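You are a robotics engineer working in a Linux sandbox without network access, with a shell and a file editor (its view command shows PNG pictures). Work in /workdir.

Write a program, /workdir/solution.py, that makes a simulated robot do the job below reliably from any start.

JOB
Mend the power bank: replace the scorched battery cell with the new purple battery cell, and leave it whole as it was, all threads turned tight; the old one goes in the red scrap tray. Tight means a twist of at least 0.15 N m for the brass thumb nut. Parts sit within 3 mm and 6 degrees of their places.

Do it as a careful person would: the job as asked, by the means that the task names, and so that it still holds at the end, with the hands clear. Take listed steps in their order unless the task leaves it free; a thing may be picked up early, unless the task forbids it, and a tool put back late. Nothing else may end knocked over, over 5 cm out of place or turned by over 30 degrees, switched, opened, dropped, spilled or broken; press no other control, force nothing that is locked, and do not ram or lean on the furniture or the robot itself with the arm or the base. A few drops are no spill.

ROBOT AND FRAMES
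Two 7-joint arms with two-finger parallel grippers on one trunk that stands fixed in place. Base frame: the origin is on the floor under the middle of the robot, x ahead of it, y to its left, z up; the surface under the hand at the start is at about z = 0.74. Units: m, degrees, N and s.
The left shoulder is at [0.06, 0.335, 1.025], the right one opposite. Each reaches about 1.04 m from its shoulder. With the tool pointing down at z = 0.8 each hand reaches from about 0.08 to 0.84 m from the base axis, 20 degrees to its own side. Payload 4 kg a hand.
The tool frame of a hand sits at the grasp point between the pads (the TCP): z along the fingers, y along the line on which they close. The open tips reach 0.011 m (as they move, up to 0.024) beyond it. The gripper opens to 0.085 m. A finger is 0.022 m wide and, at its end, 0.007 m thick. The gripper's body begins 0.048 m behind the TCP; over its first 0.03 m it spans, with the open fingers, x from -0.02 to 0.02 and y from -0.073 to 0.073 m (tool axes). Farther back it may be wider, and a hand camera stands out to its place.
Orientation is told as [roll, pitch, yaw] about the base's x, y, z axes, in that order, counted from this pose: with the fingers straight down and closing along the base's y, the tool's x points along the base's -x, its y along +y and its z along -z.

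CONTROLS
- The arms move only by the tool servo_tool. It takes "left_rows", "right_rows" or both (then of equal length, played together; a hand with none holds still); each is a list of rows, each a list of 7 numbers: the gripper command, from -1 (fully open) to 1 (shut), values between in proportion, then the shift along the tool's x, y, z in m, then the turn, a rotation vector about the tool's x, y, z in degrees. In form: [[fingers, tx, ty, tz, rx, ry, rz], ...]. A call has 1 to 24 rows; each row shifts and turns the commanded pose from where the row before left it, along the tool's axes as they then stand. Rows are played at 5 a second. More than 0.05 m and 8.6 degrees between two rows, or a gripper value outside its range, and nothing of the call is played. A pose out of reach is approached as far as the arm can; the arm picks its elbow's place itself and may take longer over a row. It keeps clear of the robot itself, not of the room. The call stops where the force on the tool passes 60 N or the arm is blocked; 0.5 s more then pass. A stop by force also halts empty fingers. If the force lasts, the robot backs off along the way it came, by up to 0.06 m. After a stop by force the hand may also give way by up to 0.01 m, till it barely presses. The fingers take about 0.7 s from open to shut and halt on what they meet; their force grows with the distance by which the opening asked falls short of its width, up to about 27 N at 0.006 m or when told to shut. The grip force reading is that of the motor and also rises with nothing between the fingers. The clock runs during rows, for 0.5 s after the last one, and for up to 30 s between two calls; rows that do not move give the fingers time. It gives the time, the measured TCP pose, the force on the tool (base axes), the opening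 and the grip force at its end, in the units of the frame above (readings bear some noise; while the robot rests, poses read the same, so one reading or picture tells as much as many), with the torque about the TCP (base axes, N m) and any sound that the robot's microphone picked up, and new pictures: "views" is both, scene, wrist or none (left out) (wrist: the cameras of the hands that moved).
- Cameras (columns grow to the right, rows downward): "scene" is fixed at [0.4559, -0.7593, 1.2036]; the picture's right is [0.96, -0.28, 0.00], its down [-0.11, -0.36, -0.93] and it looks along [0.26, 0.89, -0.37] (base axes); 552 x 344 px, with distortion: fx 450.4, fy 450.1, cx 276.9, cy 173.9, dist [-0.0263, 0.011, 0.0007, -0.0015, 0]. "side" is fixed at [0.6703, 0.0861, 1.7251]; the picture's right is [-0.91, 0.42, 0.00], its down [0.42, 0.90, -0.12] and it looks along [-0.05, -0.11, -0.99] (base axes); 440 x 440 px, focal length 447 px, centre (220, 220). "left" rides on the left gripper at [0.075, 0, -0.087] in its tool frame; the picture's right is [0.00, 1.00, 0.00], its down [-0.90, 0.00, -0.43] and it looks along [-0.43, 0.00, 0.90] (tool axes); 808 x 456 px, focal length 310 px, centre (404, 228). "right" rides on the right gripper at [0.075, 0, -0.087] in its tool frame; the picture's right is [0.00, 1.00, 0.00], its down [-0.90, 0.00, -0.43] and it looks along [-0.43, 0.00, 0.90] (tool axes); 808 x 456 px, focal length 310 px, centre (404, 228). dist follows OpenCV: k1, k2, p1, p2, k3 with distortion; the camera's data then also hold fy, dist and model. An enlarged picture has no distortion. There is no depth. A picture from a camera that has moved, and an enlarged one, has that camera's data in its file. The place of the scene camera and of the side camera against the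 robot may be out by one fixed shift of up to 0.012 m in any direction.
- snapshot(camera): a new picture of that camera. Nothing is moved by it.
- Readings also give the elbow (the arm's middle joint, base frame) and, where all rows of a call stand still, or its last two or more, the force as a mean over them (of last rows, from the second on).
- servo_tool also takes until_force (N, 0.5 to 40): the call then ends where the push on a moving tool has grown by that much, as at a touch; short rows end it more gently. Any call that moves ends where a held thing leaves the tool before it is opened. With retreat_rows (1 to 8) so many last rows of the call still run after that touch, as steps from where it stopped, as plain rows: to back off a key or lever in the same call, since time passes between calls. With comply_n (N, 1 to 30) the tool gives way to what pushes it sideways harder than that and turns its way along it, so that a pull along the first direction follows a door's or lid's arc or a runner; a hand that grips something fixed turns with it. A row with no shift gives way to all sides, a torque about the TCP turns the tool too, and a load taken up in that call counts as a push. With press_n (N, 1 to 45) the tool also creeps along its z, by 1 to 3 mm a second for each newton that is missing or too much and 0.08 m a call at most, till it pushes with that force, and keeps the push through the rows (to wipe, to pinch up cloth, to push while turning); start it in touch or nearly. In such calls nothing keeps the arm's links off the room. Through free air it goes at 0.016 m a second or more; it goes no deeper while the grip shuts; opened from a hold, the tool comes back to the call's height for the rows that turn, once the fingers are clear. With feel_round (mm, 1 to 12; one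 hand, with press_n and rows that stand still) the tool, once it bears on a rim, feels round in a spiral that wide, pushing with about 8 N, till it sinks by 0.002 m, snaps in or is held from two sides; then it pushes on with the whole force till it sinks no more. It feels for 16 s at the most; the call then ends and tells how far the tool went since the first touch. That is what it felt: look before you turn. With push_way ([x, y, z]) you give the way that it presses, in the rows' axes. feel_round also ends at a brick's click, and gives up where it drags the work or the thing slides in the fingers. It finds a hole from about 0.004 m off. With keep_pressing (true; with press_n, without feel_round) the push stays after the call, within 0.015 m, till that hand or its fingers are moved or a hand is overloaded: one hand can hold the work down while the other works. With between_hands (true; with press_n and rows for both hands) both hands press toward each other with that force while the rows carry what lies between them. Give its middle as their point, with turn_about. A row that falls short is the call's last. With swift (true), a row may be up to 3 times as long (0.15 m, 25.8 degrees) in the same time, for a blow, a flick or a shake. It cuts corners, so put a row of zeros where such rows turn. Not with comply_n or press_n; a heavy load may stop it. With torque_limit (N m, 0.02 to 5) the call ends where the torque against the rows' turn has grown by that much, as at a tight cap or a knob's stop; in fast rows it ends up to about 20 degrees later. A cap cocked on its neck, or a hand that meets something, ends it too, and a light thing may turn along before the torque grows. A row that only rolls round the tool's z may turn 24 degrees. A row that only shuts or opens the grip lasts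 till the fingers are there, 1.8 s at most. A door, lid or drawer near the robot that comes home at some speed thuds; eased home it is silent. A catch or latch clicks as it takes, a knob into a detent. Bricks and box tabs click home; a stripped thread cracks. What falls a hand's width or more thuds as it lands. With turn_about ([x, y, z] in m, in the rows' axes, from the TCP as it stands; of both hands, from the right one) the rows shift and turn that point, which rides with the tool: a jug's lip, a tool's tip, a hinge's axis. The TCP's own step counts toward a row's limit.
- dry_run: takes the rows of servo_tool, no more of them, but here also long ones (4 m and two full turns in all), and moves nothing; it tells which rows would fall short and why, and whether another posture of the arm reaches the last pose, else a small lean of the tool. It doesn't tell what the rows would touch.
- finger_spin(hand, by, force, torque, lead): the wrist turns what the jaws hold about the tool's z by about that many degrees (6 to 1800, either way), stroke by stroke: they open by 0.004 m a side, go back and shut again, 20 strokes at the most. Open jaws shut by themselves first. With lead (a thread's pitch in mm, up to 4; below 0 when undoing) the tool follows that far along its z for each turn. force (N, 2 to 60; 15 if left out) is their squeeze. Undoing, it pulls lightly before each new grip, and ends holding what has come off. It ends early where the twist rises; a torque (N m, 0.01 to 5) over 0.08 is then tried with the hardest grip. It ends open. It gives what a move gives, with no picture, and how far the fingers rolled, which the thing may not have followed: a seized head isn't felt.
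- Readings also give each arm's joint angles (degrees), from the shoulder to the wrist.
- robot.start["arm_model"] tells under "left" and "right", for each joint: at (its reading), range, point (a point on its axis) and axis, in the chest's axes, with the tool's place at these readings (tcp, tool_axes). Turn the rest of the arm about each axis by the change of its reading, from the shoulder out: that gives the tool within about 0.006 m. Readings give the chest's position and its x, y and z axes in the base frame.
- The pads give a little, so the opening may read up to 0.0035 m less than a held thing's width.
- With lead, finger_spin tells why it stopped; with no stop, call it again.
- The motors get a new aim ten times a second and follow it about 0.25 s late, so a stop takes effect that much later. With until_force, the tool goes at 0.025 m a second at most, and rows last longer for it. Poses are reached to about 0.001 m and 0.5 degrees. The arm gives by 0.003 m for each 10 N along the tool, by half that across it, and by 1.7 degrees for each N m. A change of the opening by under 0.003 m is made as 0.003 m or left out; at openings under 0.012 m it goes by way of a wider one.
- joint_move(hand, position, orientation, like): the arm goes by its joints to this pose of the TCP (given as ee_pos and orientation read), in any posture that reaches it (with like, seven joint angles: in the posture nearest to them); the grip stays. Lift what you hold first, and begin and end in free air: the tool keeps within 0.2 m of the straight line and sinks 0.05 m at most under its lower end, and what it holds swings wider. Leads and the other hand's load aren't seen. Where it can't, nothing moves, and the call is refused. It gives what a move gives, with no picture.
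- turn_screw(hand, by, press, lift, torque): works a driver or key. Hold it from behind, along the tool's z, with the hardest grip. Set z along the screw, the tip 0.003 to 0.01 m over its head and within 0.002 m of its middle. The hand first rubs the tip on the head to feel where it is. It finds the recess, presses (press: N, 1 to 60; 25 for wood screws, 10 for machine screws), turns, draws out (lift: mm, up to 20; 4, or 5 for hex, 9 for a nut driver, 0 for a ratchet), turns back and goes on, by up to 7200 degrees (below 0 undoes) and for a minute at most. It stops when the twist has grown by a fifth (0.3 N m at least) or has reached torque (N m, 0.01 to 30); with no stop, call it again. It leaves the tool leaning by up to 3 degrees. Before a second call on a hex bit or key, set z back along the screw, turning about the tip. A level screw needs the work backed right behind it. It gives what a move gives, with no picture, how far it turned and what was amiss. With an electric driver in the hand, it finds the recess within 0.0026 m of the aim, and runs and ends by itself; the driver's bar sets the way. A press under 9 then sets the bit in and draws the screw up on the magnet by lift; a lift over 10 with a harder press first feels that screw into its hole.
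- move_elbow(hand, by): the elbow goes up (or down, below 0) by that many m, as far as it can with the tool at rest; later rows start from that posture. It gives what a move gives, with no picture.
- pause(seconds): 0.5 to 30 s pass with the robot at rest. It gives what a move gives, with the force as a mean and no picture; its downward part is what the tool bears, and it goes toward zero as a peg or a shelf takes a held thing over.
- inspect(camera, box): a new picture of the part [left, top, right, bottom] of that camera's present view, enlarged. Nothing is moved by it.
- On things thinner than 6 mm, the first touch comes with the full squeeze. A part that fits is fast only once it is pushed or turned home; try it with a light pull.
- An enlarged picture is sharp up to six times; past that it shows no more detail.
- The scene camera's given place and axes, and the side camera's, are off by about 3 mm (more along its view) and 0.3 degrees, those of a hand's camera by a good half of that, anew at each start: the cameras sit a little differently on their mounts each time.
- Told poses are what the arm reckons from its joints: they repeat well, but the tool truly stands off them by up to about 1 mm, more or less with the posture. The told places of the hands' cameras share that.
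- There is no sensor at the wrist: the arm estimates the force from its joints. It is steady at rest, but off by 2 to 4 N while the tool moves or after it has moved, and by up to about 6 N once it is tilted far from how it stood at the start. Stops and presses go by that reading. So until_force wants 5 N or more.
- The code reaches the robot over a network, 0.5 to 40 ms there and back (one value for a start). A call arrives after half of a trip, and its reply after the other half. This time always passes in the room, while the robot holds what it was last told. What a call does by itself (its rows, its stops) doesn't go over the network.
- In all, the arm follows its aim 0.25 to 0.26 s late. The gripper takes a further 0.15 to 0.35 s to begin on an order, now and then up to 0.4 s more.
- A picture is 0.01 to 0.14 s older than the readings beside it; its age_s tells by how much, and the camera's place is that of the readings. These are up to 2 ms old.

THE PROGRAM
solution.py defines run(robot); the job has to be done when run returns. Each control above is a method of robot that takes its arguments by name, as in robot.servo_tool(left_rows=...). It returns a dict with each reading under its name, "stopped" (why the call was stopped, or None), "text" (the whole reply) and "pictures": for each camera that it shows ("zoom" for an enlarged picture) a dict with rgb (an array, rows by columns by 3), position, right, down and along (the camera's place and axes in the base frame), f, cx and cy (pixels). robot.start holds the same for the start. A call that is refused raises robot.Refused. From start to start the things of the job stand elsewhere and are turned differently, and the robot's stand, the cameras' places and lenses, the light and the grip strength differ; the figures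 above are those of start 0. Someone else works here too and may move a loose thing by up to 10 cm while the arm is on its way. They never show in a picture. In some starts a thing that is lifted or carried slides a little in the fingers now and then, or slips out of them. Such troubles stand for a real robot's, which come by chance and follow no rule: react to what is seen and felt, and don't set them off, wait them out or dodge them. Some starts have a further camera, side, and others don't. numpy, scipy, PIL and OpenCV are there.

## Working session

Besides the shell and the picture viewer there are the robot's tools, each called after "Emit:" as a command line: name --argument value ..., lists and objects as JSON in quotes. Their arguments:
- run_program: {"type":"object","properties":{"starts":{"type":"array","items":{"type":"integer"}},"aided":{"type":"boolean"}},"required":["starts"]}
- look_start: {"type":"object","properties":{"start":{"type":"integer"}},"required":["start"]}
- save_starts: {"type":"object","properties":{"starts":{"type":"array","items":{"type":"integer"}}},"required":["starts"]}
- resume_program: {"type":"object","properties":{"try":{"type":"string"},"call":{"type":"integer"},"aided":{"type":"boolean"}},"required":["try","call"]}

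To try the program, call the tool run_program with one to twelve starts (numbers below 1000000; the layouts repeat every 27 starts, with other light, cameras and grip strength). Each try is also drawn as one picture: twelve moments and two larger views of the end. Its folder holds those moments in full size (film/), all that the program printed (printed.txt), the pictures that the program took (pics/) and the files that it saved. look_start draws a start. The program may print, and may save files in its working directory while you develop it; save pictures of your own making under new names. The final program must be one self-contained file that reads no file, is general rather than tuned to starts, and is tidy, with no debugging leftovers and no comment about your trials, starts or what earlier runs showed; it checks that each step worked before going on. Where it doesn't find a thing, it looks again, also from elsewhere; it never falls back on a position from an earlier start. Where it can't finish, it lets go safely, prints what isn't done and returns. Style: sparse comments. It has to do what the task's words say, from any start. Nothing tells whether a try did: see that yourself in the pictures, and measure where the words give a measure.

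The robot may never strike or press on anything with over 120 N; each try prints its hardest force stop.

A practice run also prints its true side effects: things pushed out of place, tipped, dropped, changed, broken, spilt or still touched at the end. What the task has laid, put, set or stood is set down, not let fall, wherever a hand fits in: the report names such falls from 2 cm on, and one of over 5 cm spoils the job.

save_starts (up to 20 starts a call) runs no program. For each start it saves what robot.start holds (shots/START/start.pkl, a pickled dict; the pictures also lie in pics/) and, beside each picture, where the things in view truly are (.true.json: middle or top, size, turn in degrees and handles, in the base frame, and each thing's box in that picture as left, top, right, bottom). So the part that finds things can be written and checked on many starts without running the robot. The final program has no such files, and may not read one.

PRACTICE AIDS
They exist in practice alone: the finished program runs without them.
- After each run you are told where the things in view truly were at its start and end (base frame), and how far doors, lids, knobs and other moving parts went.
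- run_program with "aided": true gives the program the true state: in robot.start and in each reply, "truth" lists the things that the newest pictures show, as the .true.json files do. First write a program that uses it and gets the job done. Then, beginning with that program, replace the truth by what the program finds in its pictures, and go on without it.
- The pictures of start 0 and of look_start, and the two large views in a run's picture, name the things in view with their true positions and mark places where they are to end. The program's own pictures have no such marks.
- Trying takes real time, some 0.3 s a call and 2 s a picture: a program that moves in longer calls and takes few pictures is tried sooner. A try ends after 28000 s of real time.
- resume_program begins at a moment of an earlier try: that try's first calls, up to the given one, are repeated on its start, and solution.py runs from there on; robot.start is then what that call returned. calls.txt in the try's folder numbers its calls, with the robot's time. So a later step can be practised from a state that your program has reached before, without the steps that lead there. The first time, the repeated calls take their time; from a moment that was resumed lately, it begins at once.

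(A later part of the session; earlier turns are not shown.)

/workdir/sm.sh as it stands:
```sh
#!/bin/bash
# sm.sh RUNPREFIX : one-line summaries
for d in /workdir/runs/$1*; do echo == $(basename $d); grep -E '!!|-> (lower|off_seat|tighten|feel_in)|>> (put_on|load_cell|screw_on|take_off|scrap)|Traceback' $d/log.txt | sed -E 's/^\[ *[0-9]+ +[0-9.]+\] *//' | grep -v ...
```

Emit:
run_program --starts '[46,31,50,40,29,30,33,35]' --aided true

```text
start 46: the program ran to its end; ended at 1057 s after 571 calls; force stops 0; side effects: none; picture: runs/027_start46/film.png
truly, at the start (base frame, m): power bank cover middle [0.655, -0.09, 0.766], turned -90.0 degrees; purple battery cell middle [0.696, -0.327, 0.754], turned -16.0 degrees; brass thumb nut middle [0.655, 0.031, 0.79], turned -90.0 degrees; brass thumb nut middle [0.655, -0.211, 0.79], turned -90.0 degrees; red scrap tray inside top [0.761, 0.024, 0.749], turned -122.0 degrees; power bank middle [0.655, -0.09, 0.77], turned -90.0 degrees; blue work mat middle [0.665, -0.09, 0.742], turned -90.0 degrees; cell cradle middle [0.725, -0.29, 0.75], turned -90.0 degrees; red scrap tray middle [0.761, 0.024, 0.758], turned -122.0 degrees
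truly, at the end (base frame, m): power bank cover middle [0.653, -0.091, 0.766], turned -90.0 degrees; purple battery cell middle [0.653, -0.09, 0.758], turned -90.0 degrees; brass thumb nut middle [0.653, 0.031, 0.79], turned 137.0 degrees; brass thumb nut middle [0.653, -0.211, 0.79], turned -149.0 degrees; scorched battery cell middle [0.761, 0.021, 0.758], turned -77.0 degrees; red scrap tray inside top [0.762, 0.024, 0.749], turned -122.0 degrees; cell cradle middle [0.726, -0.29, 0.75], turned -90.0 degrees; power bank middle [0.653, -0.09, 0.77], turned -90.0 degrees
Done: the new cell is in, the bank is shut tight and the scorched cell lies in the tray.

start 31: the program ran to its end; ended at 1030 s after 554 calls; force stops 0; side effects: none; picture: runs/027_start31/film.png
truly, at the start (base frame, m): power bank cover middle [0.655, -0.04, 0.766], turned -90.0 degrees; purple battery cell middle [0.786, -0.152, 0.754], turned 77.0 degrees; brass thumb nut middle [0.655, 0.081, 0.79], turned -90.0 degrees; brass thumb nut middle [0.655, -0.161, 0.79], turned -90.0 degrees; red scrap tray inside top [0.737, 0.15, 0.749], turned -90.0 degrees; red scrap tray middle [0.737, 0.15, 0.758], turned -90.0 degrees; power bank middle [0.655, -0.04, 0.77], turned -90.0 degrees; blue work mat middle [0.665, -0.04, 0.742], turned -90.0 degrees
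truly, at the end (base frame, m): power bank cover middle [0.654, -0.04, 0.766], turned -89.0 degrees; purple battery cell middle [0.654, -0.039, 0.758], turned -90.0 degrees; brass thumb nut middle [0.654, 0.082, 0.79], turned 136.0 degrees; brass thumb nut middle [0.655, -0.16, 0.79], turned -140.0 degrees; scorched battery cell middle [0.736, 0.15, 0.758], turned -90.0 degrees; red scrap tray inside top [0.737, 0.15, 0.749], turned -90.0 degrees; cell cradle middle [0.725, -0.239, 0.75], turned -90.0 degrees
Done: the new cell is in, the bank is shut tight and the scorched cell lies in the tray.

start 50: the program ran to its end; ended at 1050 s after 553 calls; force stops 0; side effects: none; picture: runs/027_start50/film.png
truly, at the start (base frame, m): power bank cover middle [0.655, 0.06, 0.766], turned -90.0 degrees; purple battery cell middle [0.79, -0.18, 0.754], turned 6.0 degrees; brass thumb nut middle [0.655, 0.181, 0.79], turned -90.0 degrees; brass thumb nut middle [0.655, -0.061, 0.79], turned -90.0 degrees; red scrap tray inside top [0.57, 0.181, 0.749], turned 84.0 degrees; red scrap tray middle [0.57, 0.181, 0.758], turned 84.0 degrees; power bank middle [0.655, 0.06, 0.77], turned -90.0 degrees; cell cradle middle [0.725, -0.14, 0.75], turned -90.0 degrees; blue work mat middle [0.665, 0.06, 0.742], turned -90.0 degrees
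truly, at the end (base frame, m): power bank cover middle [0.655, 0.06, 0.766], turned -90.0 degrees; purple battery cell middle [0.655, 0.061, 0.758], turned -90.0 degrees; brass thumb nut middle [0.655, 0.182, 0.79], turned 122.0 degrees; brass thumb nut middle [0.655, -0.06, 0.79], turned -146.0 degrees; scorched battery cell middle [0.572, 0.181, 0.758], turned -126.0 degrees; red scrap tray inside top [0.57, 0.181, 0.749], turned 84.0 degrees; red scrap tray middle [0.57, 0.181, 0.758], turned 84.0 degrees
Done: the new cell is in, the bank is shut tight and the scorched cell lies in the tray.

start 40: the program ran to its end; ended at 1084 s after 567 calls; force stops 0; side effects: none; picture: runs/027_start40/film.png
truly, at the start (base frame, m): power bank cover middle [0.655, 0.11, 0.766], turned -90.0 degrees; purple battery cell middle [0.934, 0.031, 0.749], turned 95.0 degrees; brass thumb nut middle [0.655, 0.231, 0.79], turned -90.0 degrees; brass thumb nut middle [0.655, -0.011, 0.79], turned -90.0 degrees; red scrap tray inside top [0.696, 0.317, 0.749], turned -5.0 degrees; red scrap tray middle [0.696, 0.317, 0.758], turned -5.0 degrees
truly, at the end (base frame, m): power bank cover middle [0.648, 0.111, 0.766], turned -90.0 degrees; purple battery cell middle [0.648, 0.112, 0.758], turned -90.0 degrees; brass thumb nut middle [0.649, 0.233, 0.79], turned 122.0 degrees; brass thumb nut middle [0.648, -0.009, 0.79], turned -159.0 degrees; scorched battery cell middle [0.694, 0.319, 0.758], turned 175.0 degrees; red scrap tray inside top [0.697, 0.317, 0.749], turned -5.0 degrees; red scrap tray middle [0.697, 0.317, 0.758], turned -5.0 degrees; power bank middle [0.648, 0.112, 0.77], turned -90.0 degrees; blue work mat middle [0.665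, 0.11, 0.742], turned -90.0 degrees
Done: the new cell is in, the bank is shut tight and the scorched cell lies in the tray.

start 29: the program ran to its end; ended at 1069 s after 611 calls; force stops 0; side effects: none; picture: runs/027_start29/film.png
truly, at the start (base frame, m): power bank cover middle [0.605, 0.11, 0.766], turned -90.0 degrees; purple battery cell middle [0.68, 0.021, 0.754], turned 147.0 degrees; brass thumb nut middle [0.605, 0.231, 0.79], turned -90.0 degrees; brass thumb nut middle [0.605, -0.011, 0.79], turned -90.0 degrees; red scrap tray inside top [0.703, 0.202, 0.749], turned 68.0 degrees; power bank middle [0.605, 0.11, 0.77], turned -90.0 degrees; cell cradle middle [0.675, -0.09, 0.75], turned -90.0 degrees; blue work mat middle [0.615, 0.11, 0.742], turned -90.0 degrees; red scrap tray middle [0.703, 0.202, 0.758], turned 68.0 degrees
truly, at the end (base frame, m): power bank cover middle [0.604, 0.113, 0.766], turned -90.0 degrees; purple battery cell middle [0.604, 0.112, 0.758], turned -90.0 degrees; brass thumb nut middle [0.604, 0.233, 0.79], turned 34.0 degrees; brass thumb nut middle [0.604, -0.009, 0.79], turned 77.0 degrees; scorched battery cell middle [0.7, 0.2, 0.758], turned -142.0 degrees; red scrap tray inside top [0.703, 0.202, 0.749], turned 68.0 degrees; power bank middle [0.604, 0.112, 0.77], turned -90.0 degrees; red scrap tray middle [0.703, 0.202, 0.758], turned 68.0 degrees; blue work mat middle [0.615, 0.11, 0.742], turned -90.0 degrees
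Setback: the new cell is not where it was
Done: the new cell is in, the bank is shut tight and the scorched cell lies in the tray.

start 30: the program ran to its end; ended at 1061 s after 558 calls; force stops 0; side effects: none; picture: runs/027_start30/film.png
truly, at the start (base frame, m): power bank cover middle [0.655, 0.06, 0.766], turned -90.0 degrees; purple battery cell middle [0.649, -0.165, 0.754], turned -12.0 degrees; brass thumb nut middle [0.655, 0.181, 0.79], turned -90.0 degrees; brass thumb nut middle [0.655, -0.061, 0.79], turned -90.0 degrees; red scrap tray inside top [0.642, 0.269, 0.749], turned 179.0 degrees; red scrap tray middle [0.642, 0.269, 0.758], turned 179.0 degrees; power bank middle [0.655, 0.06, 0.77], turned -90.0 degrees; blue work mat middle [0.665, 0.06, 0.742], turned -90.0 degrees; cell cradle middle [0.725, -0.14, 0.75], turned -90.0 degrees
truly, at the end (base frame, m): power bank cover middle [0.655, 0.062, 0.766], turned -90.0 degrees; purple battery cell middle [0.654, 0.063, 0.758], turned -90.0 degrees; brass thumb nut middle [0.655, 0.184, 0.79], turned 31.0 degrees; brass thumb nut middle [0.654, -0.058, 0.79], turned -156.0 degrees; scorched battery cell middle [0.64, 0.268, 0.758], turned 179.0 degrees; red scrap tray inside top [0.642, 0.269, 0.749], turned 179.0 degrees; red scrap tray middle [0.642, 0.269, 0.758], turned 179.0 degrees
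Done: the new cell is in, the bank is shut tight and the scorched cell lies in the tray.

start 33: the program ran to its end; ended at 989 s after 544 calls; force stops 0; side effects: none; picture: runs/027_start33/film.png
truly, at the start (base frame, m): power bank cover middle [0.605, 0.06, 0.766], turned -90.0 degrees; purple battery cell middle [0.612, -0.142, 0.754], turned -92.0 degrees; brass thumb nut middle [0.605, 0.181, 0.79], turned -90.0 degrees; brass thumb nut middle [0.605, -0.061, 0.79], turned -90.0 degrees; red scrap tray inside top [0.711, 0.136, 0.749], turned 156.0 degrees; cell cradle middle [0.675, -0.14, 0.75], turned -90.0 degrees; power bank middle [0.605, 0.06, 0.77], turned -90.0 degrees; blue work mat middle [0.615, 0.06, 0.742], turned -90.0 degrees; red scrap tray middle [0.711, 0.136, 0.758], turned 156.0 degrees
truly, at the end (base frame, m): power bank cover middle [0.604, 0.061, 0.766], turned -89.0 degrees; purple battery cell middle [0.604, 0.06, 0.758], turned -89.0 degrees; brass thumb nut middle [0.602, 0.181, 0.79], turned -61.0 degrees; brass thumb nut middle [0.606, -0.061, 0.79], turned -141.0 degrees; scorched battery cell middle [0.709, 0.137, 0.758], turned -174.0 degrees; red scrap tray inside top [0.711, 0.136, 0.749], turned 156.0 degrees; cell cradle middle [0.675, -0.14, 0.75], turned -90.0 degrees; power bank middle [0.604, 0.06, 0.77], turned -89.0 degrees; red scrap tray middle [0.711, 0.136, 0.758], turned 156.0 degrees
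Done: the new cell is in, the bank is shut tight and the scorched cell lies in the tray.

start 35: the program ran to its end; ended at 979 s after 541 calls; force stops 0; side effects: none; picture: runs/027_start35/film.png
truly, at the start (base frame, m): power bank cover middle [0.555, -0.09, 0.766], turned -90.0 degrees; purple battery cell middle [0.672, -0.317, 0.754], turned -100.0 degrees; brass thumb nut middle [0.555, 0.031, 0.79], turned -90.0 degrees; brass thumb nut middle [0.555, -0.211, 0.79], turned -90.0 degrees; red scrap tray inside top [0.577, 0.117, 0.749], turned -164.0 degrees; red scrap tray middle [0.577, 0.117, 0.758], turned -164.0 degrees; power bank middle [0.555, -0.09, 0.77], turned -90.0 degrees; cell cradle middle [0.625, -0.29, 0.75], turned -90.0 degrees; blue work mat middle [0.565, -0.09, 0.742], turned -90.0 degrees
truly, at the end (base frame, m): power bank cover middle [0.554, -0.09, 0.766], turned -90.0 degrees; purple battery cell middle [0.555, -0.089, 0.758], turned -90.0 degrees; brass thumb nut middle [0.554, 0.032, 0.79], turned 146.0 degrees; brass thumb nut middle [0.555, -0.21, 0.79], turned 41.0 degrees; scorched battery cell middle [0.573, 0.119, 0.758], turned 166.0 degrees; red scrap tray inside top [0.577, 0.117, 0.749], turned -164.0 degrees; cell cradle middle [0.625, -0.29, 0.75], turned -90.0 degrees; red scrap tray middle [0.577, 0.117, 0.758], turned -164.0 degrees; power bank middle [0.555, -0.089, 0.77], turned -90.0 degrees; blue work mat middle [0.565, -0.09, 0.742], turned -90.0 degrees
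Done: the new cell is in, the bank is shut tight and the scorched cell lies in the tray.
```

```bash
cd /workdir && ls && cp -r src old/src_027 && wc -l src/*.py && ./sm.sh 027 | head -150
```

```text
bb.py
build.sh
dev.py
dev_old.py
e1.py
e2.py
e3.py
ed.py
f.sh
fake.py
lg.sh
lib0.py
lib1.py
m1.py
m2.py
m3.py
m4.py
m5.py
m6.py
m7.py
m8.py
m9.py
mont.py
mounts.pkl
old
pics
refit_all.py
runs
rv.py
shots
sm.sh
solution.py
src
st.py
start0
stop1.py
summ.py
t1.py
tw.py
v1.py
v2.py
  102 src/a_geom.py
  119 src/b_shape.py
  174 src/c_parts.py
  195 src/d_view.py
  193 src/e_hand.py
  102 src/f_things.py
  270 src/g_bench.py
  508 src/h_job.py
   95 src/z_debug.py
 1758 total
== 027_start29
L-3.48;L-2.98;-cover;L-0.12;-board;L1.03;-retainer;L0.19;scrap_cell;L-0.07;L4.84;load_cell;!! load_cell the new cell is not where it was;load_cell;L-5.94;L-0.24;L0.15;off1.14;+retainer;L-1.12;off1.99;+board;L-0.22;off1.34;+cover;L23.96;L14.33;L0.7;off1.81;screw_on nut;L-0.65;tighten 1.0;off2.38;screw_on nut;L0.78;tighten 1.0;off1.48;
== 027_start30
L-3.18;L-3.28;-cover;L-0.62;-board;L0.83;-retainer;L0.39;scrap_cell;L0.93;L5.57;load_cell;L-5.74;L0.16;L-1.14;off0.48;+retainer;L-0.04;off0.5;+board;L1.99;off1.27;+cover;L32.34;feel_in 0.24;off1.32;screw_on nut;L0.61;tighten 1.0;off1.15;screw_on nut;L0.21;tighten 1.0;off1.64;
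== 027_start31
L-3.38;L-2.38;-cover;L-0.42;-board;L0.63;-retainer;L0.59;scrap_cell;L0.93;L-0.12;load_cell;L0.35;L-5.32;L0.08;L-1.09;off0.32;+retainer;L-0.74;off0.58;+board;L0.11;off1.31;+cover;L-0.45;off3.67;screw_on nut;L-0.51;tighten 1.0;off1.05;screw_on nut;L0.42;tighten 1.0;off1.45;
== 027_start33
L-3.38;L-2.88;-cover;L-0.12;-board;L1.03;-retainer;L0.39;scrap_cell;L0.83;L-0.17;load_cell;L-5.83;L0.37;L-1.32;off1.13;+retainer;L-0.17;off0.55;+board;L0.81;off0.75;+cover;L0.06;off1.27;screw_on nut;L0.25;tighten 1.0;off1.05;screw_on nut;L0.41;tighten 1.0;off0.96;
== 027_start35
L-2.88;L-2.98;-cover;L0.08;-board;L0.73;-retainer;L0.49;scrap_cell;L0.33;L-0.37;load_cell;L-5.5;L0.3;L-0.36;off0.63;+retainer;L-0.35;off0.73;+board;L0.58;off1.03;+cover;L0.45;off2.48;screw_on nut;L0.33;tighten 1.0;off0.85;screw_on nut;L0.19;tighten 1.0;off1.01;
== 027_start40
L-3.28;L-2.78;-cover;L-0.02;-board;L1.33;-retainer;L0.49;scrap_cell;L0.93;L-0.67;load_cell;L0.54;L-5.42;L0.38;L-0.55;off0.38;+retainer;L-0.05;off0.75;+board;L-0.17;off1.22;+cover;L31.52;feel_in -0.68;off0.28;screw_on nut;L-0.42;tighten 1.0;off0.68;screw_on nut;L0.97;tighten 1.0;off1.59;
== 027_start46
L-2.98;L-3.48;-cover;L-0.12;-board;L0.93;-retainer;L0.19;scrap_cell;L0.63;L1.2;load_cell;L0.28;L-5.94;L0.56;L-0.6;off0.59;+retainer;L0.0;off0.86;+board;L0.04;off1.19;+cover;L0.5;off0.93;screw_on nut;L0.24;tighten 1.0;off1.07;screw_on nut;L-0.06;tighten 1.0;off0.84;
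== 027_start50
L-3.28;L-2.98;-cover;L-0.52;-board;L0.83;-retainer;L-0.01;scrap_cell;L0.73;L-0.07;load_cell;L2.1;L-5.48;L0.32;L-1.13;off0.75;+retainer;L0.19;off0.76;+board;L0.65;off0.68;+cover;L0.23;off0.93;screw_on nut;L0.17;tighten 1.0;off0.89;screw_on nut;L0.75;tighten 1.0;off1.02;
```

```bash
cd /workdir; cat build.sh
```

```text
#!/bin/bash
# build.sh [dev [extra.py]]
cd /workdir; cat src/[a-y]_*.py > solution.py
if [ "$1" = dev ]; then cat src/z_debug.py $2 >> solution.py; fi
python -c "import ast;ast.parse(open('solution.py').read())" && wc -l solution.py
```

```bash
cd /workdir && cat src/a_geom.py src/b_shape.py src/c_parts.py
```

```text
"""Swap the scorched cell of the power bank for the new one and close the bank again.

Every thing is found in the hand cameras by fitting its edges. Shapes are given in mm in the
thing's own frame: x across, y along (the cells' plus ends point to -y), z up.
"""
import collections
import copy
import functools
import itertools

import cv2
import numpy as np
from scipy.spatial.transform import Rotation

MM = 0.001
MAT_Z, TABLE_Z = 0.745, 0.74
X, Y, Z = np.eye(3)


class Setback(Exception):
    """A step went wrong and may be tried again."""


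class Failed(Exception):
    """The job cannot go on."""


# ---------------------------------------------------------------- poses

def pose(position=(0, 0, 0), axes=np.eye(3)):
    T = np.eye(4)
    T[:3, :3], T[:3, 3] = axes, position
    return T


def turn(axis, degrees):
    return pose(axes=Rotation.from_rotvec(np.radians(degrees) * np.asarray(axis, float)).as_matrix())


def shift(x=0.0, y=0.0, z=0.0):
    """A shift given in mm."""
    return pose(np.array([x, y, z], float) * MM)


def twist(v):
    return pose(v[:3], Rotation.from_rotvec(v[3:]).as_matrix())


def untwist(T):
    return np.r_[T[:3, 3], Rotation.from_matrix(T[:3, :3]).as_rotvec()]


def inv(T):
    return pose(-T[:3, :3].T @ T[:3, 3], T[:3, :3].T)


def apply(T, points):
    return np.asarray(points) @ T[:3, :3].T + T[:3, 3]


def wrap(degrees):
    return (degrees + 180) % 360 - 180


def yaw_of(T):
    """Heading of a thing or a hand, from its y axis."""
    return np.degrees(np.arctan2(-T[0, 1], T[1, 1]))


def tilt_of(T):
    return np.degrees(np.arccos(np.clip(T[2, 2], -1, 1)))


def level(x, y, z, yaw=0.0):
    return pose((x, y, z)) @ turn(Z, yaw)


def levelled(T):
    return level(*T[:3, 3], yaw_of(T))


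def raised(T, mm):
    return shift(z=mm) @ T


def at_least(T, height):
    return raised(T, max(0, height - T[2, 3]) / MM)


def distance(A, B):
    return np.linalg.norm(A[:3, 3] - B[:3, 3]) / MM


def height_over(A, B):
    return (A[2, 3] - B[2, 3]) / MM


def spread(mm, degrees):
    return np.r_[np.broadcast_to(mm, 3) * MM, np.radians(np.broadcast_to(degrees, 3))]


DOWN = turn(Y, 180)


# ---------------------------------------------------------------- shapes

class Shape:
    """Edges and colours to look for, and the solid boxes that take up room."""

    def __init__(self, spacing=2.5):
        self.spacing = spacing
        self.marks = np.zeros((0, 5, 3))  # point, tangent, normals of the two faces that meet there, size of the detail
        self.solids = np.zeros((0, 2, 3))
        self.rods, self.patches = [], []

    def _add(self, points, tangents, face=(0, 0, 0), other_face=None, size=100):
        columns = np.broadcast_arrays(points * MM, tangents, face, face if other_face is None else other_face, size * MM)
        self.marks = np.vstack([self.marks, np.stack(columns, 1)])

    def line(self, a, b, spacing=None, **details):
        a, b = np.array(a, float), np.array(b, float)
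        length = np.linalg.norm(b - a)
        n = max(2, int(length / (spacing or self.spacing)))
        self._add(a + np.outer((np.arange(n) + 1) / (n + 1), b - a), (b - a) / length, **details)

    def rect(self, xs, ys, z, spacing=None):
        size = min(np.ptp(xs), np.ptp(ys))
        for x in xs:
            self.line((x, ys[0], z), (x, ys[1], z), spacing, size=size)
        for y in ys:
            self.line((xs[0], y, z), (xs[1], y, z), min(spacing or self.spacing, 1.5), size=size)

    def ring(self, centre, radius, n=16):
        t = np.arange(n)[:, None] * 2 * np.pi / n
        self._add(centre + radius * (np.cos(t) * X + np.sin(t) * Y), np.cos(t) * Y - np.sin(t) * X, size=1.6 * radius)

    def hoop(self, centre, radius, end=0):
        """A circle round a cylinder that lies along y; end tells which way its end face looks."""
        t = np.arange(28)[:, None] * np.pi / 14
        out = np.cos(t) * X + np.sin(t) * Z
        self._add(centre + radius * out, np.cos(t) * Z - np.sin(t) * X, out, end * Y if end else out, 1.2 * radius)

    def rod(self, a, b, radius, n):
        """A cylinder, whose outline depends on the eye."""
        self.rods.append((np.linspace(a, b, n) * MM, radius * MM))

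    def solid(self, xs, ys, zs):
        self.solids = np.vstack([self.solids, np.sort([xs, ys, zs]).T[None] * MM])

    def box(self, xs, ys, zs, spacing=None):
        self.solid(xs, ys, zs)
        self.rect(xs, ys, zs[1], spacing)

    def patch(self, colour, xs, ys, z):
        self.patches.append((colour, np.array([(x, y, z) for x in xs for y in ys]) * MM))

    def carrying(self, other, offset):
        """This shape with another on it, of which the crosswise edges count."""
        shape, marks = copy.copy(self), other.marks[np.abs(other.marks[:, 1, 1]) < 0.3]
        marks[:, 0] += offset
        shape.marks, shape.solids = np.vstack([self.marks, marks]), np.vstack([self.solids, other.solids + offset])
        return shape

    def bounds(self):
        return self.solids[:, 0].min(0), self.solids[:, 1].max(0)

    def corners(self):
        return np.array(list(itertools.product(*zip(*self.bounds()))))

    def edges(self, eye, finest):
        """Points and tangents of the edges that face an eye, but for details under an angle."""
        ray = eye - self.marks[:, 0]
        shown = np.einsum("nfk,nk->nf", self.marks[:, 2:4], ray).max(1) >= 0
        shown &= self.marks[:, 4, 0] > finest * np.linalg.norm(ray, axis=1)
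        points, tangents = [self.marks[shown, 0]], [self.marks[shown, 1]]
        for axis, radius in self.rods:
            t = (axis[-1] - axis[0]) / np.linalg.norm(axis[-1] - axis[0])
            out = eye - axis[0]
            out -= (out @ t) * t
            c = min(radius / np.linalg.norm(out), 1)
            out /= np.linalg.norm(out)
            for side in (-1, 1):
                points.append(axis + radius * (c * out + side * np.sqrt(1 - c * c) * np.cross(t, out)))
                tangents.append(np.tile(t, (len(axis), 1)))
        return np.vstack(points), np.vstack(tangents)

    def hides(self, points, eye, margin):
        ray = (eye - points)[:, None]
        ray = np.where(np.abs(ray) < 1e-9, 1e-9, ray)
        t0 = (self.solids[:, 0] - margin - points[:, None]) / ray
        t1 = (self.solids[:, 1] + margin - points[:, None]) / ray
        enter, leave = np.minimum(t0, t1).max(2), np.maximum(t0, t1).min(2)
        return ((enter < leave) & (leave > 0) & (enter < 1)).any(1)

    def skin(self, spacing=9 * MM):
        """Points along the edges of the solids."""
        points = []
        for low, high in self.solids:
            for k in range(3):
                ticks = [(a, b) for a, b in zip(low, high)]
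                ticks[k] = np.linspace(low[k], high[k], 2 + int((high[k] - low[k]) / spacing))
                points += itertools.product(*ticks)
        return np.unique(np.array(points), axis=0)

    def gap_to(self, points):
        """Signed distance of points (own frame) from the solids."""
        gaps = np.full(points.shape[:-1], 1.0)
        for low, high in self.solids:
            d = np.maximum(low - points, points - high)
            gaps = np.minimum(gaps, np.linalg.norm(np.maximum(d, 0), axis=-1) + np.minimum(d.max(-1), 0))
        return gaps


def block(xs, ys, zs):
    shape = Shape()
    shape.solid(xs, ys, zs)
    return shape


def both(half):
    return -half, half


# ---------------------------------------------------------------- the things of the job (mm)

SLOTS, PIN_Y, STUD_Y = (-71, 0, 71), 35.5, 121
CELL_Z, CELL_RADIUS, PLATE_Z, DIVIDER_Z = 13.25, 9.3, 4, 22.75
MARK_X, MARK_Y, MARK_Z = -14.5, 13.07, 4.45
NUT_Z, THREAD_LENGTH, PITCH = 39, 5, 0.8


def cell_shape(colour):
    shape = Shape()
    shape.rod((0, -30, 0), (0, 29, 0), CELL_RADIUS, 26)
    shape.hoop((0, -32.8, 0), 3.42, -1)
    shape.hoop((0, -31.9, 0), 8.6, -1)
    shape.hoop((0, -24.35, 0), CELL_RADIUS)
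    shape.hoop((0, 31.9, 0), 9.2, 1)
    shape.solid(both(8.9), both(31), both(2.2))
    shape.solid(both(2.2), both(31), both(8.9))
    shape.solid(both(6.4), both(31), both(6.4))
    shape.patch(colour, (-3, 3), (-16, -2, 3, 18, 24), 5)
    if colour == "purple":
        shape.patch("red", (-2.5, 0, 2.5), (-28,), 7.8)
    return shape


def base_shape(filled):
    """The bank's base, with sound cells in the slots named."""
    shape = Shape(1.5)
    shape.box(both(20.07), both(134), (0, PLATE_Z - 0.8), 4)
    for k in (-1, 1):
        shape.box(both(16.87), (k * 105.15, k * 133.8), (0, 35.4), 2)
        shape.box(both(12.93), (k * PIN_Y - 1.9, k * PIN_Y + 1.9), (0, DIVIDER_Z))
        shape.ring((0, k * PIN_Y, 33.75), 0.88, 8)
        shape.rod((0, k * STUD_Y, 38.5), (0, k * STUD_Y, 46), 2.5, 6)
        shape.solid(both(1.7), (k * STUD_Y - 1.7, k * STUD_Y + 1.7), (0, 49))
        shape.solid(both(0.7), (k * PIN_Y - 0.7, k * PIN_Y + 0.7), (0, 33.75))
        shape.patch("dark", both(9), (k * 111, k * 128), 35.4)
    for slot in SLOTS:
        for i, j in itertools.product((-1, 1), repeat=2):
            shape.box((i * 9.33, i * 11.32), (slot + j * 19.1, slot + j * 31.33), (0, 15.6), 3)
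            corner = np.array([MARK_X + i * 0.9, slot - MARK_Y + j * 0.9, MARK_Z])
            shape.line(corner, corner + 2.3 * i * X, size=1.6)
            shape.line(corner, corner + 2.3 * j * Y, size=1.6)
        shape.rect((MARK_X - 0.9, MARK_X + 0.9), (slot + MARK_Y - 3.2, slot + MARK_Y + 3.2), MARK_Z)
        if slot in filled:
            shape.rod((0, slot - 28, CELL_Z), (0, slot + 29, CELL_Z), CELL_RADIUS + 0.1, 24)
            for y, end in ((-31.35, -1), (-24.2, 0), (31.95, 1)):
                shape.hoop((0, slot + y, CELL_Z), CELL_RADIUS + 0.1, end)
            shape.solid(both(8.8), (slot - 31, slot + 31), (0, CELL_Z + 2))
            shape.solid(both(6.4), (slot - 31, slot + 31), (0, CELL_Z + 6.4))
    return shape


def cover_shape():
    shape = Shape(4)
    shape.solid(both(20.1), both(134), (0, 35))
    shape.rect(both(12.8), (0.15, 89.6), 35.6)
    for k in (-1, 1):
        shape.line((k * 20.1, -134, 35), (k * 20.1, 134, 35), face=-k * X)  # a bevel blurs the near edge
        shape.line((-20.1, k * 134, 35), (20.1, k * 134, 35), 1.5)
        shape.ring((0, k * STUD_Y, 35), 3.25, 10)
    shape.patch("dark", (-11, -1, 11), (3, 87), 35)
    shape.patch("light", both(8), (-20, -55, -90), 35)
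    return shape


def retainer_shape():
    shape = Shape(3)
    shape.box(both(12.15), both(102.5), (0, 6))
    for k in (-1, 1):
        shape.ring((0, k * PIN_Y, 6), 2.42, 16)
    shape.patch("light", both(7), (-92, -75, -55, -20, 20, 55, 75, 92), 6)
    return shape


def board_shape():
    shape = Shape(2)
    shape.box(both(15.1), both(65), (0, 1.6))
    shape.box(both(13.05), both(12.95), (0, 6.6))
    shape.box(both(10.4), (-62.2, -47.9), (0, 5.85))
    for k in (-1, 1):
        shape.ring((0, k * PIN_Y, 1.6), 2.45, 12)
    shape.patch("green", both(9), (-42, -25, 25, 40), 1.6)
    shape.patch("yellow", both(5), (-58, -53), 5.85)
    return shape


def nut_shape():
    shape = Shape(1.6)
    corners = [12.62 * np.array([np.cos(a), np.sin(a), 0]) for a in np.arange(13) * np.pi / 6]
    for a, b in zip(corners, corners[1:]):
        shape.line(a + 13 * Z, b + 13 * Z)
        shape.line(a + 4.1 * Z, b + 4.1 * Z, 3, face=a + b)
    shape.ring((0, 0, 13), 2.74)
    shape.solid(both(11.7), both(4), (4.1, 13))
    shape.solid(both(4), both(11.7), (4.1, 13))
    shape.solid(both(8.7), both(8.7), (4.1, 13))
    shape.solid(both(5), both(5), (0, 13))
    shape.patch("yellow", both(6), both(6), 13)
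    return shape


def stud_shape():
    """A stud's end as it stands out of the cover, from the cover's top."""
    shape = Shape()
    shape.rod((0, 0, 2), (0, 0, 7.5), 2.5, 10)
    shape.ring((0, 0, 10), 1.55, 16)
    shape.solid(both(1.7), both(1.7), (0, 10))
    return shape


def tray_shape():
    shape = Shape(3)
    for k in (-1, 1):
        shape.line((k * 39.5, -50, 25), (k * 39.5, 50, 25))
        shape.line((-30, k * 59.5, 25), (30, k * 59.5, 25), 2)
        shape.solid((k * 35, k * 39.5), both(59.5), (0, 25))
        shape.solid(both(39.5), (k * 55, k * 59.5), (0, 25))
    shape.patch("red", (-27, 0, 27), (-46, -15, 15, 46), 18)
    return shape


def cradle_shape():
    shape = Shape(2)
    shape.box(both(22), both(30), (0, 3))
    for i, j in itertools.product((-1, 1), repeat=2):
        shape.solid((i * 8, i * 18), (j * 18, j * 27), (0, 11))
    shape.patch("pink", (-15, 0, 15), (-12, 0, 12), 3)
    return shape


def mat_shape():
    shape = Shape(6)
    shape.box(both(125), both(260), (-5, 0))
    shape.patch("blue", both(110), np.linspace(-245, 245, 9), 0)
    return shape


def tip_reach(gap):
    """How far the fingertips stand beyond the TCP at an opening."""
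    return np.sqrt(57.15 ** 2 - (gap / 2 - 4.9) ** 2) - 32.8


@functools.lru_cache(None)
def finger_shape(gap):
    shape, inner, tip = Shape(), gap / 2, tip_reach(gap)
    for k in (-1, 1):
        shape.solid(both(11), (k * inner, k * (inner + 7)), (tip - 38, tip))
        shape.solid(both(8), (k * inner, k * (inner + 12)), (tip - 36, tip - 5))
        shape.solid(both(14), (k * inner, k * (inner + 22)), (tip - 50, tip - 36))
        shape.solid(both(20), (k * (inner / 2 + 5), k * (inner / 2 + 58)), (-85, tip - 47))
    shape.solid(both(20), both(40), (-85, -50))
    return shape


@functools.lru_cache(None)
def hand_points(gap):
    """Points on the fingers, the wrist and the camera, in the tool frame."""
    wrist, camera = block(both(40), both(40), (-250, -85)), block((50, 100), both(62), (-130, -74))
    return np.vstack([finger_shape(gap).skin(12 * MM), wrist.skin(40 * MM), camera.skin(30 * MM)])


def fingertip_shape(gap):
    """The outline of the open fingertips as the hand's camera sees it."""
    shape, tip = Shape(1), tip_reach(gap) + 0.9
    for k in (-1, 1):
        y = k * (gap / 2 + 0.5)
        shape.line((-7.4, y, tip), (6.4, y, tip))
        shape.line((-11.5, y, tip - 5), (-11.5, y, tip - 33), 2)
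        shape.line((10.5, y + k * 6.4, tip - 4), (10.5, y + k * 6.4, tip - 12))
        shape.line((9.5, y + k * 2, tip - 2.15), (9.5, y + k * 6, tip - 2.15), 0.5)
    shape.solid(both(20), both(40), (-85, -50))
    return shape
```

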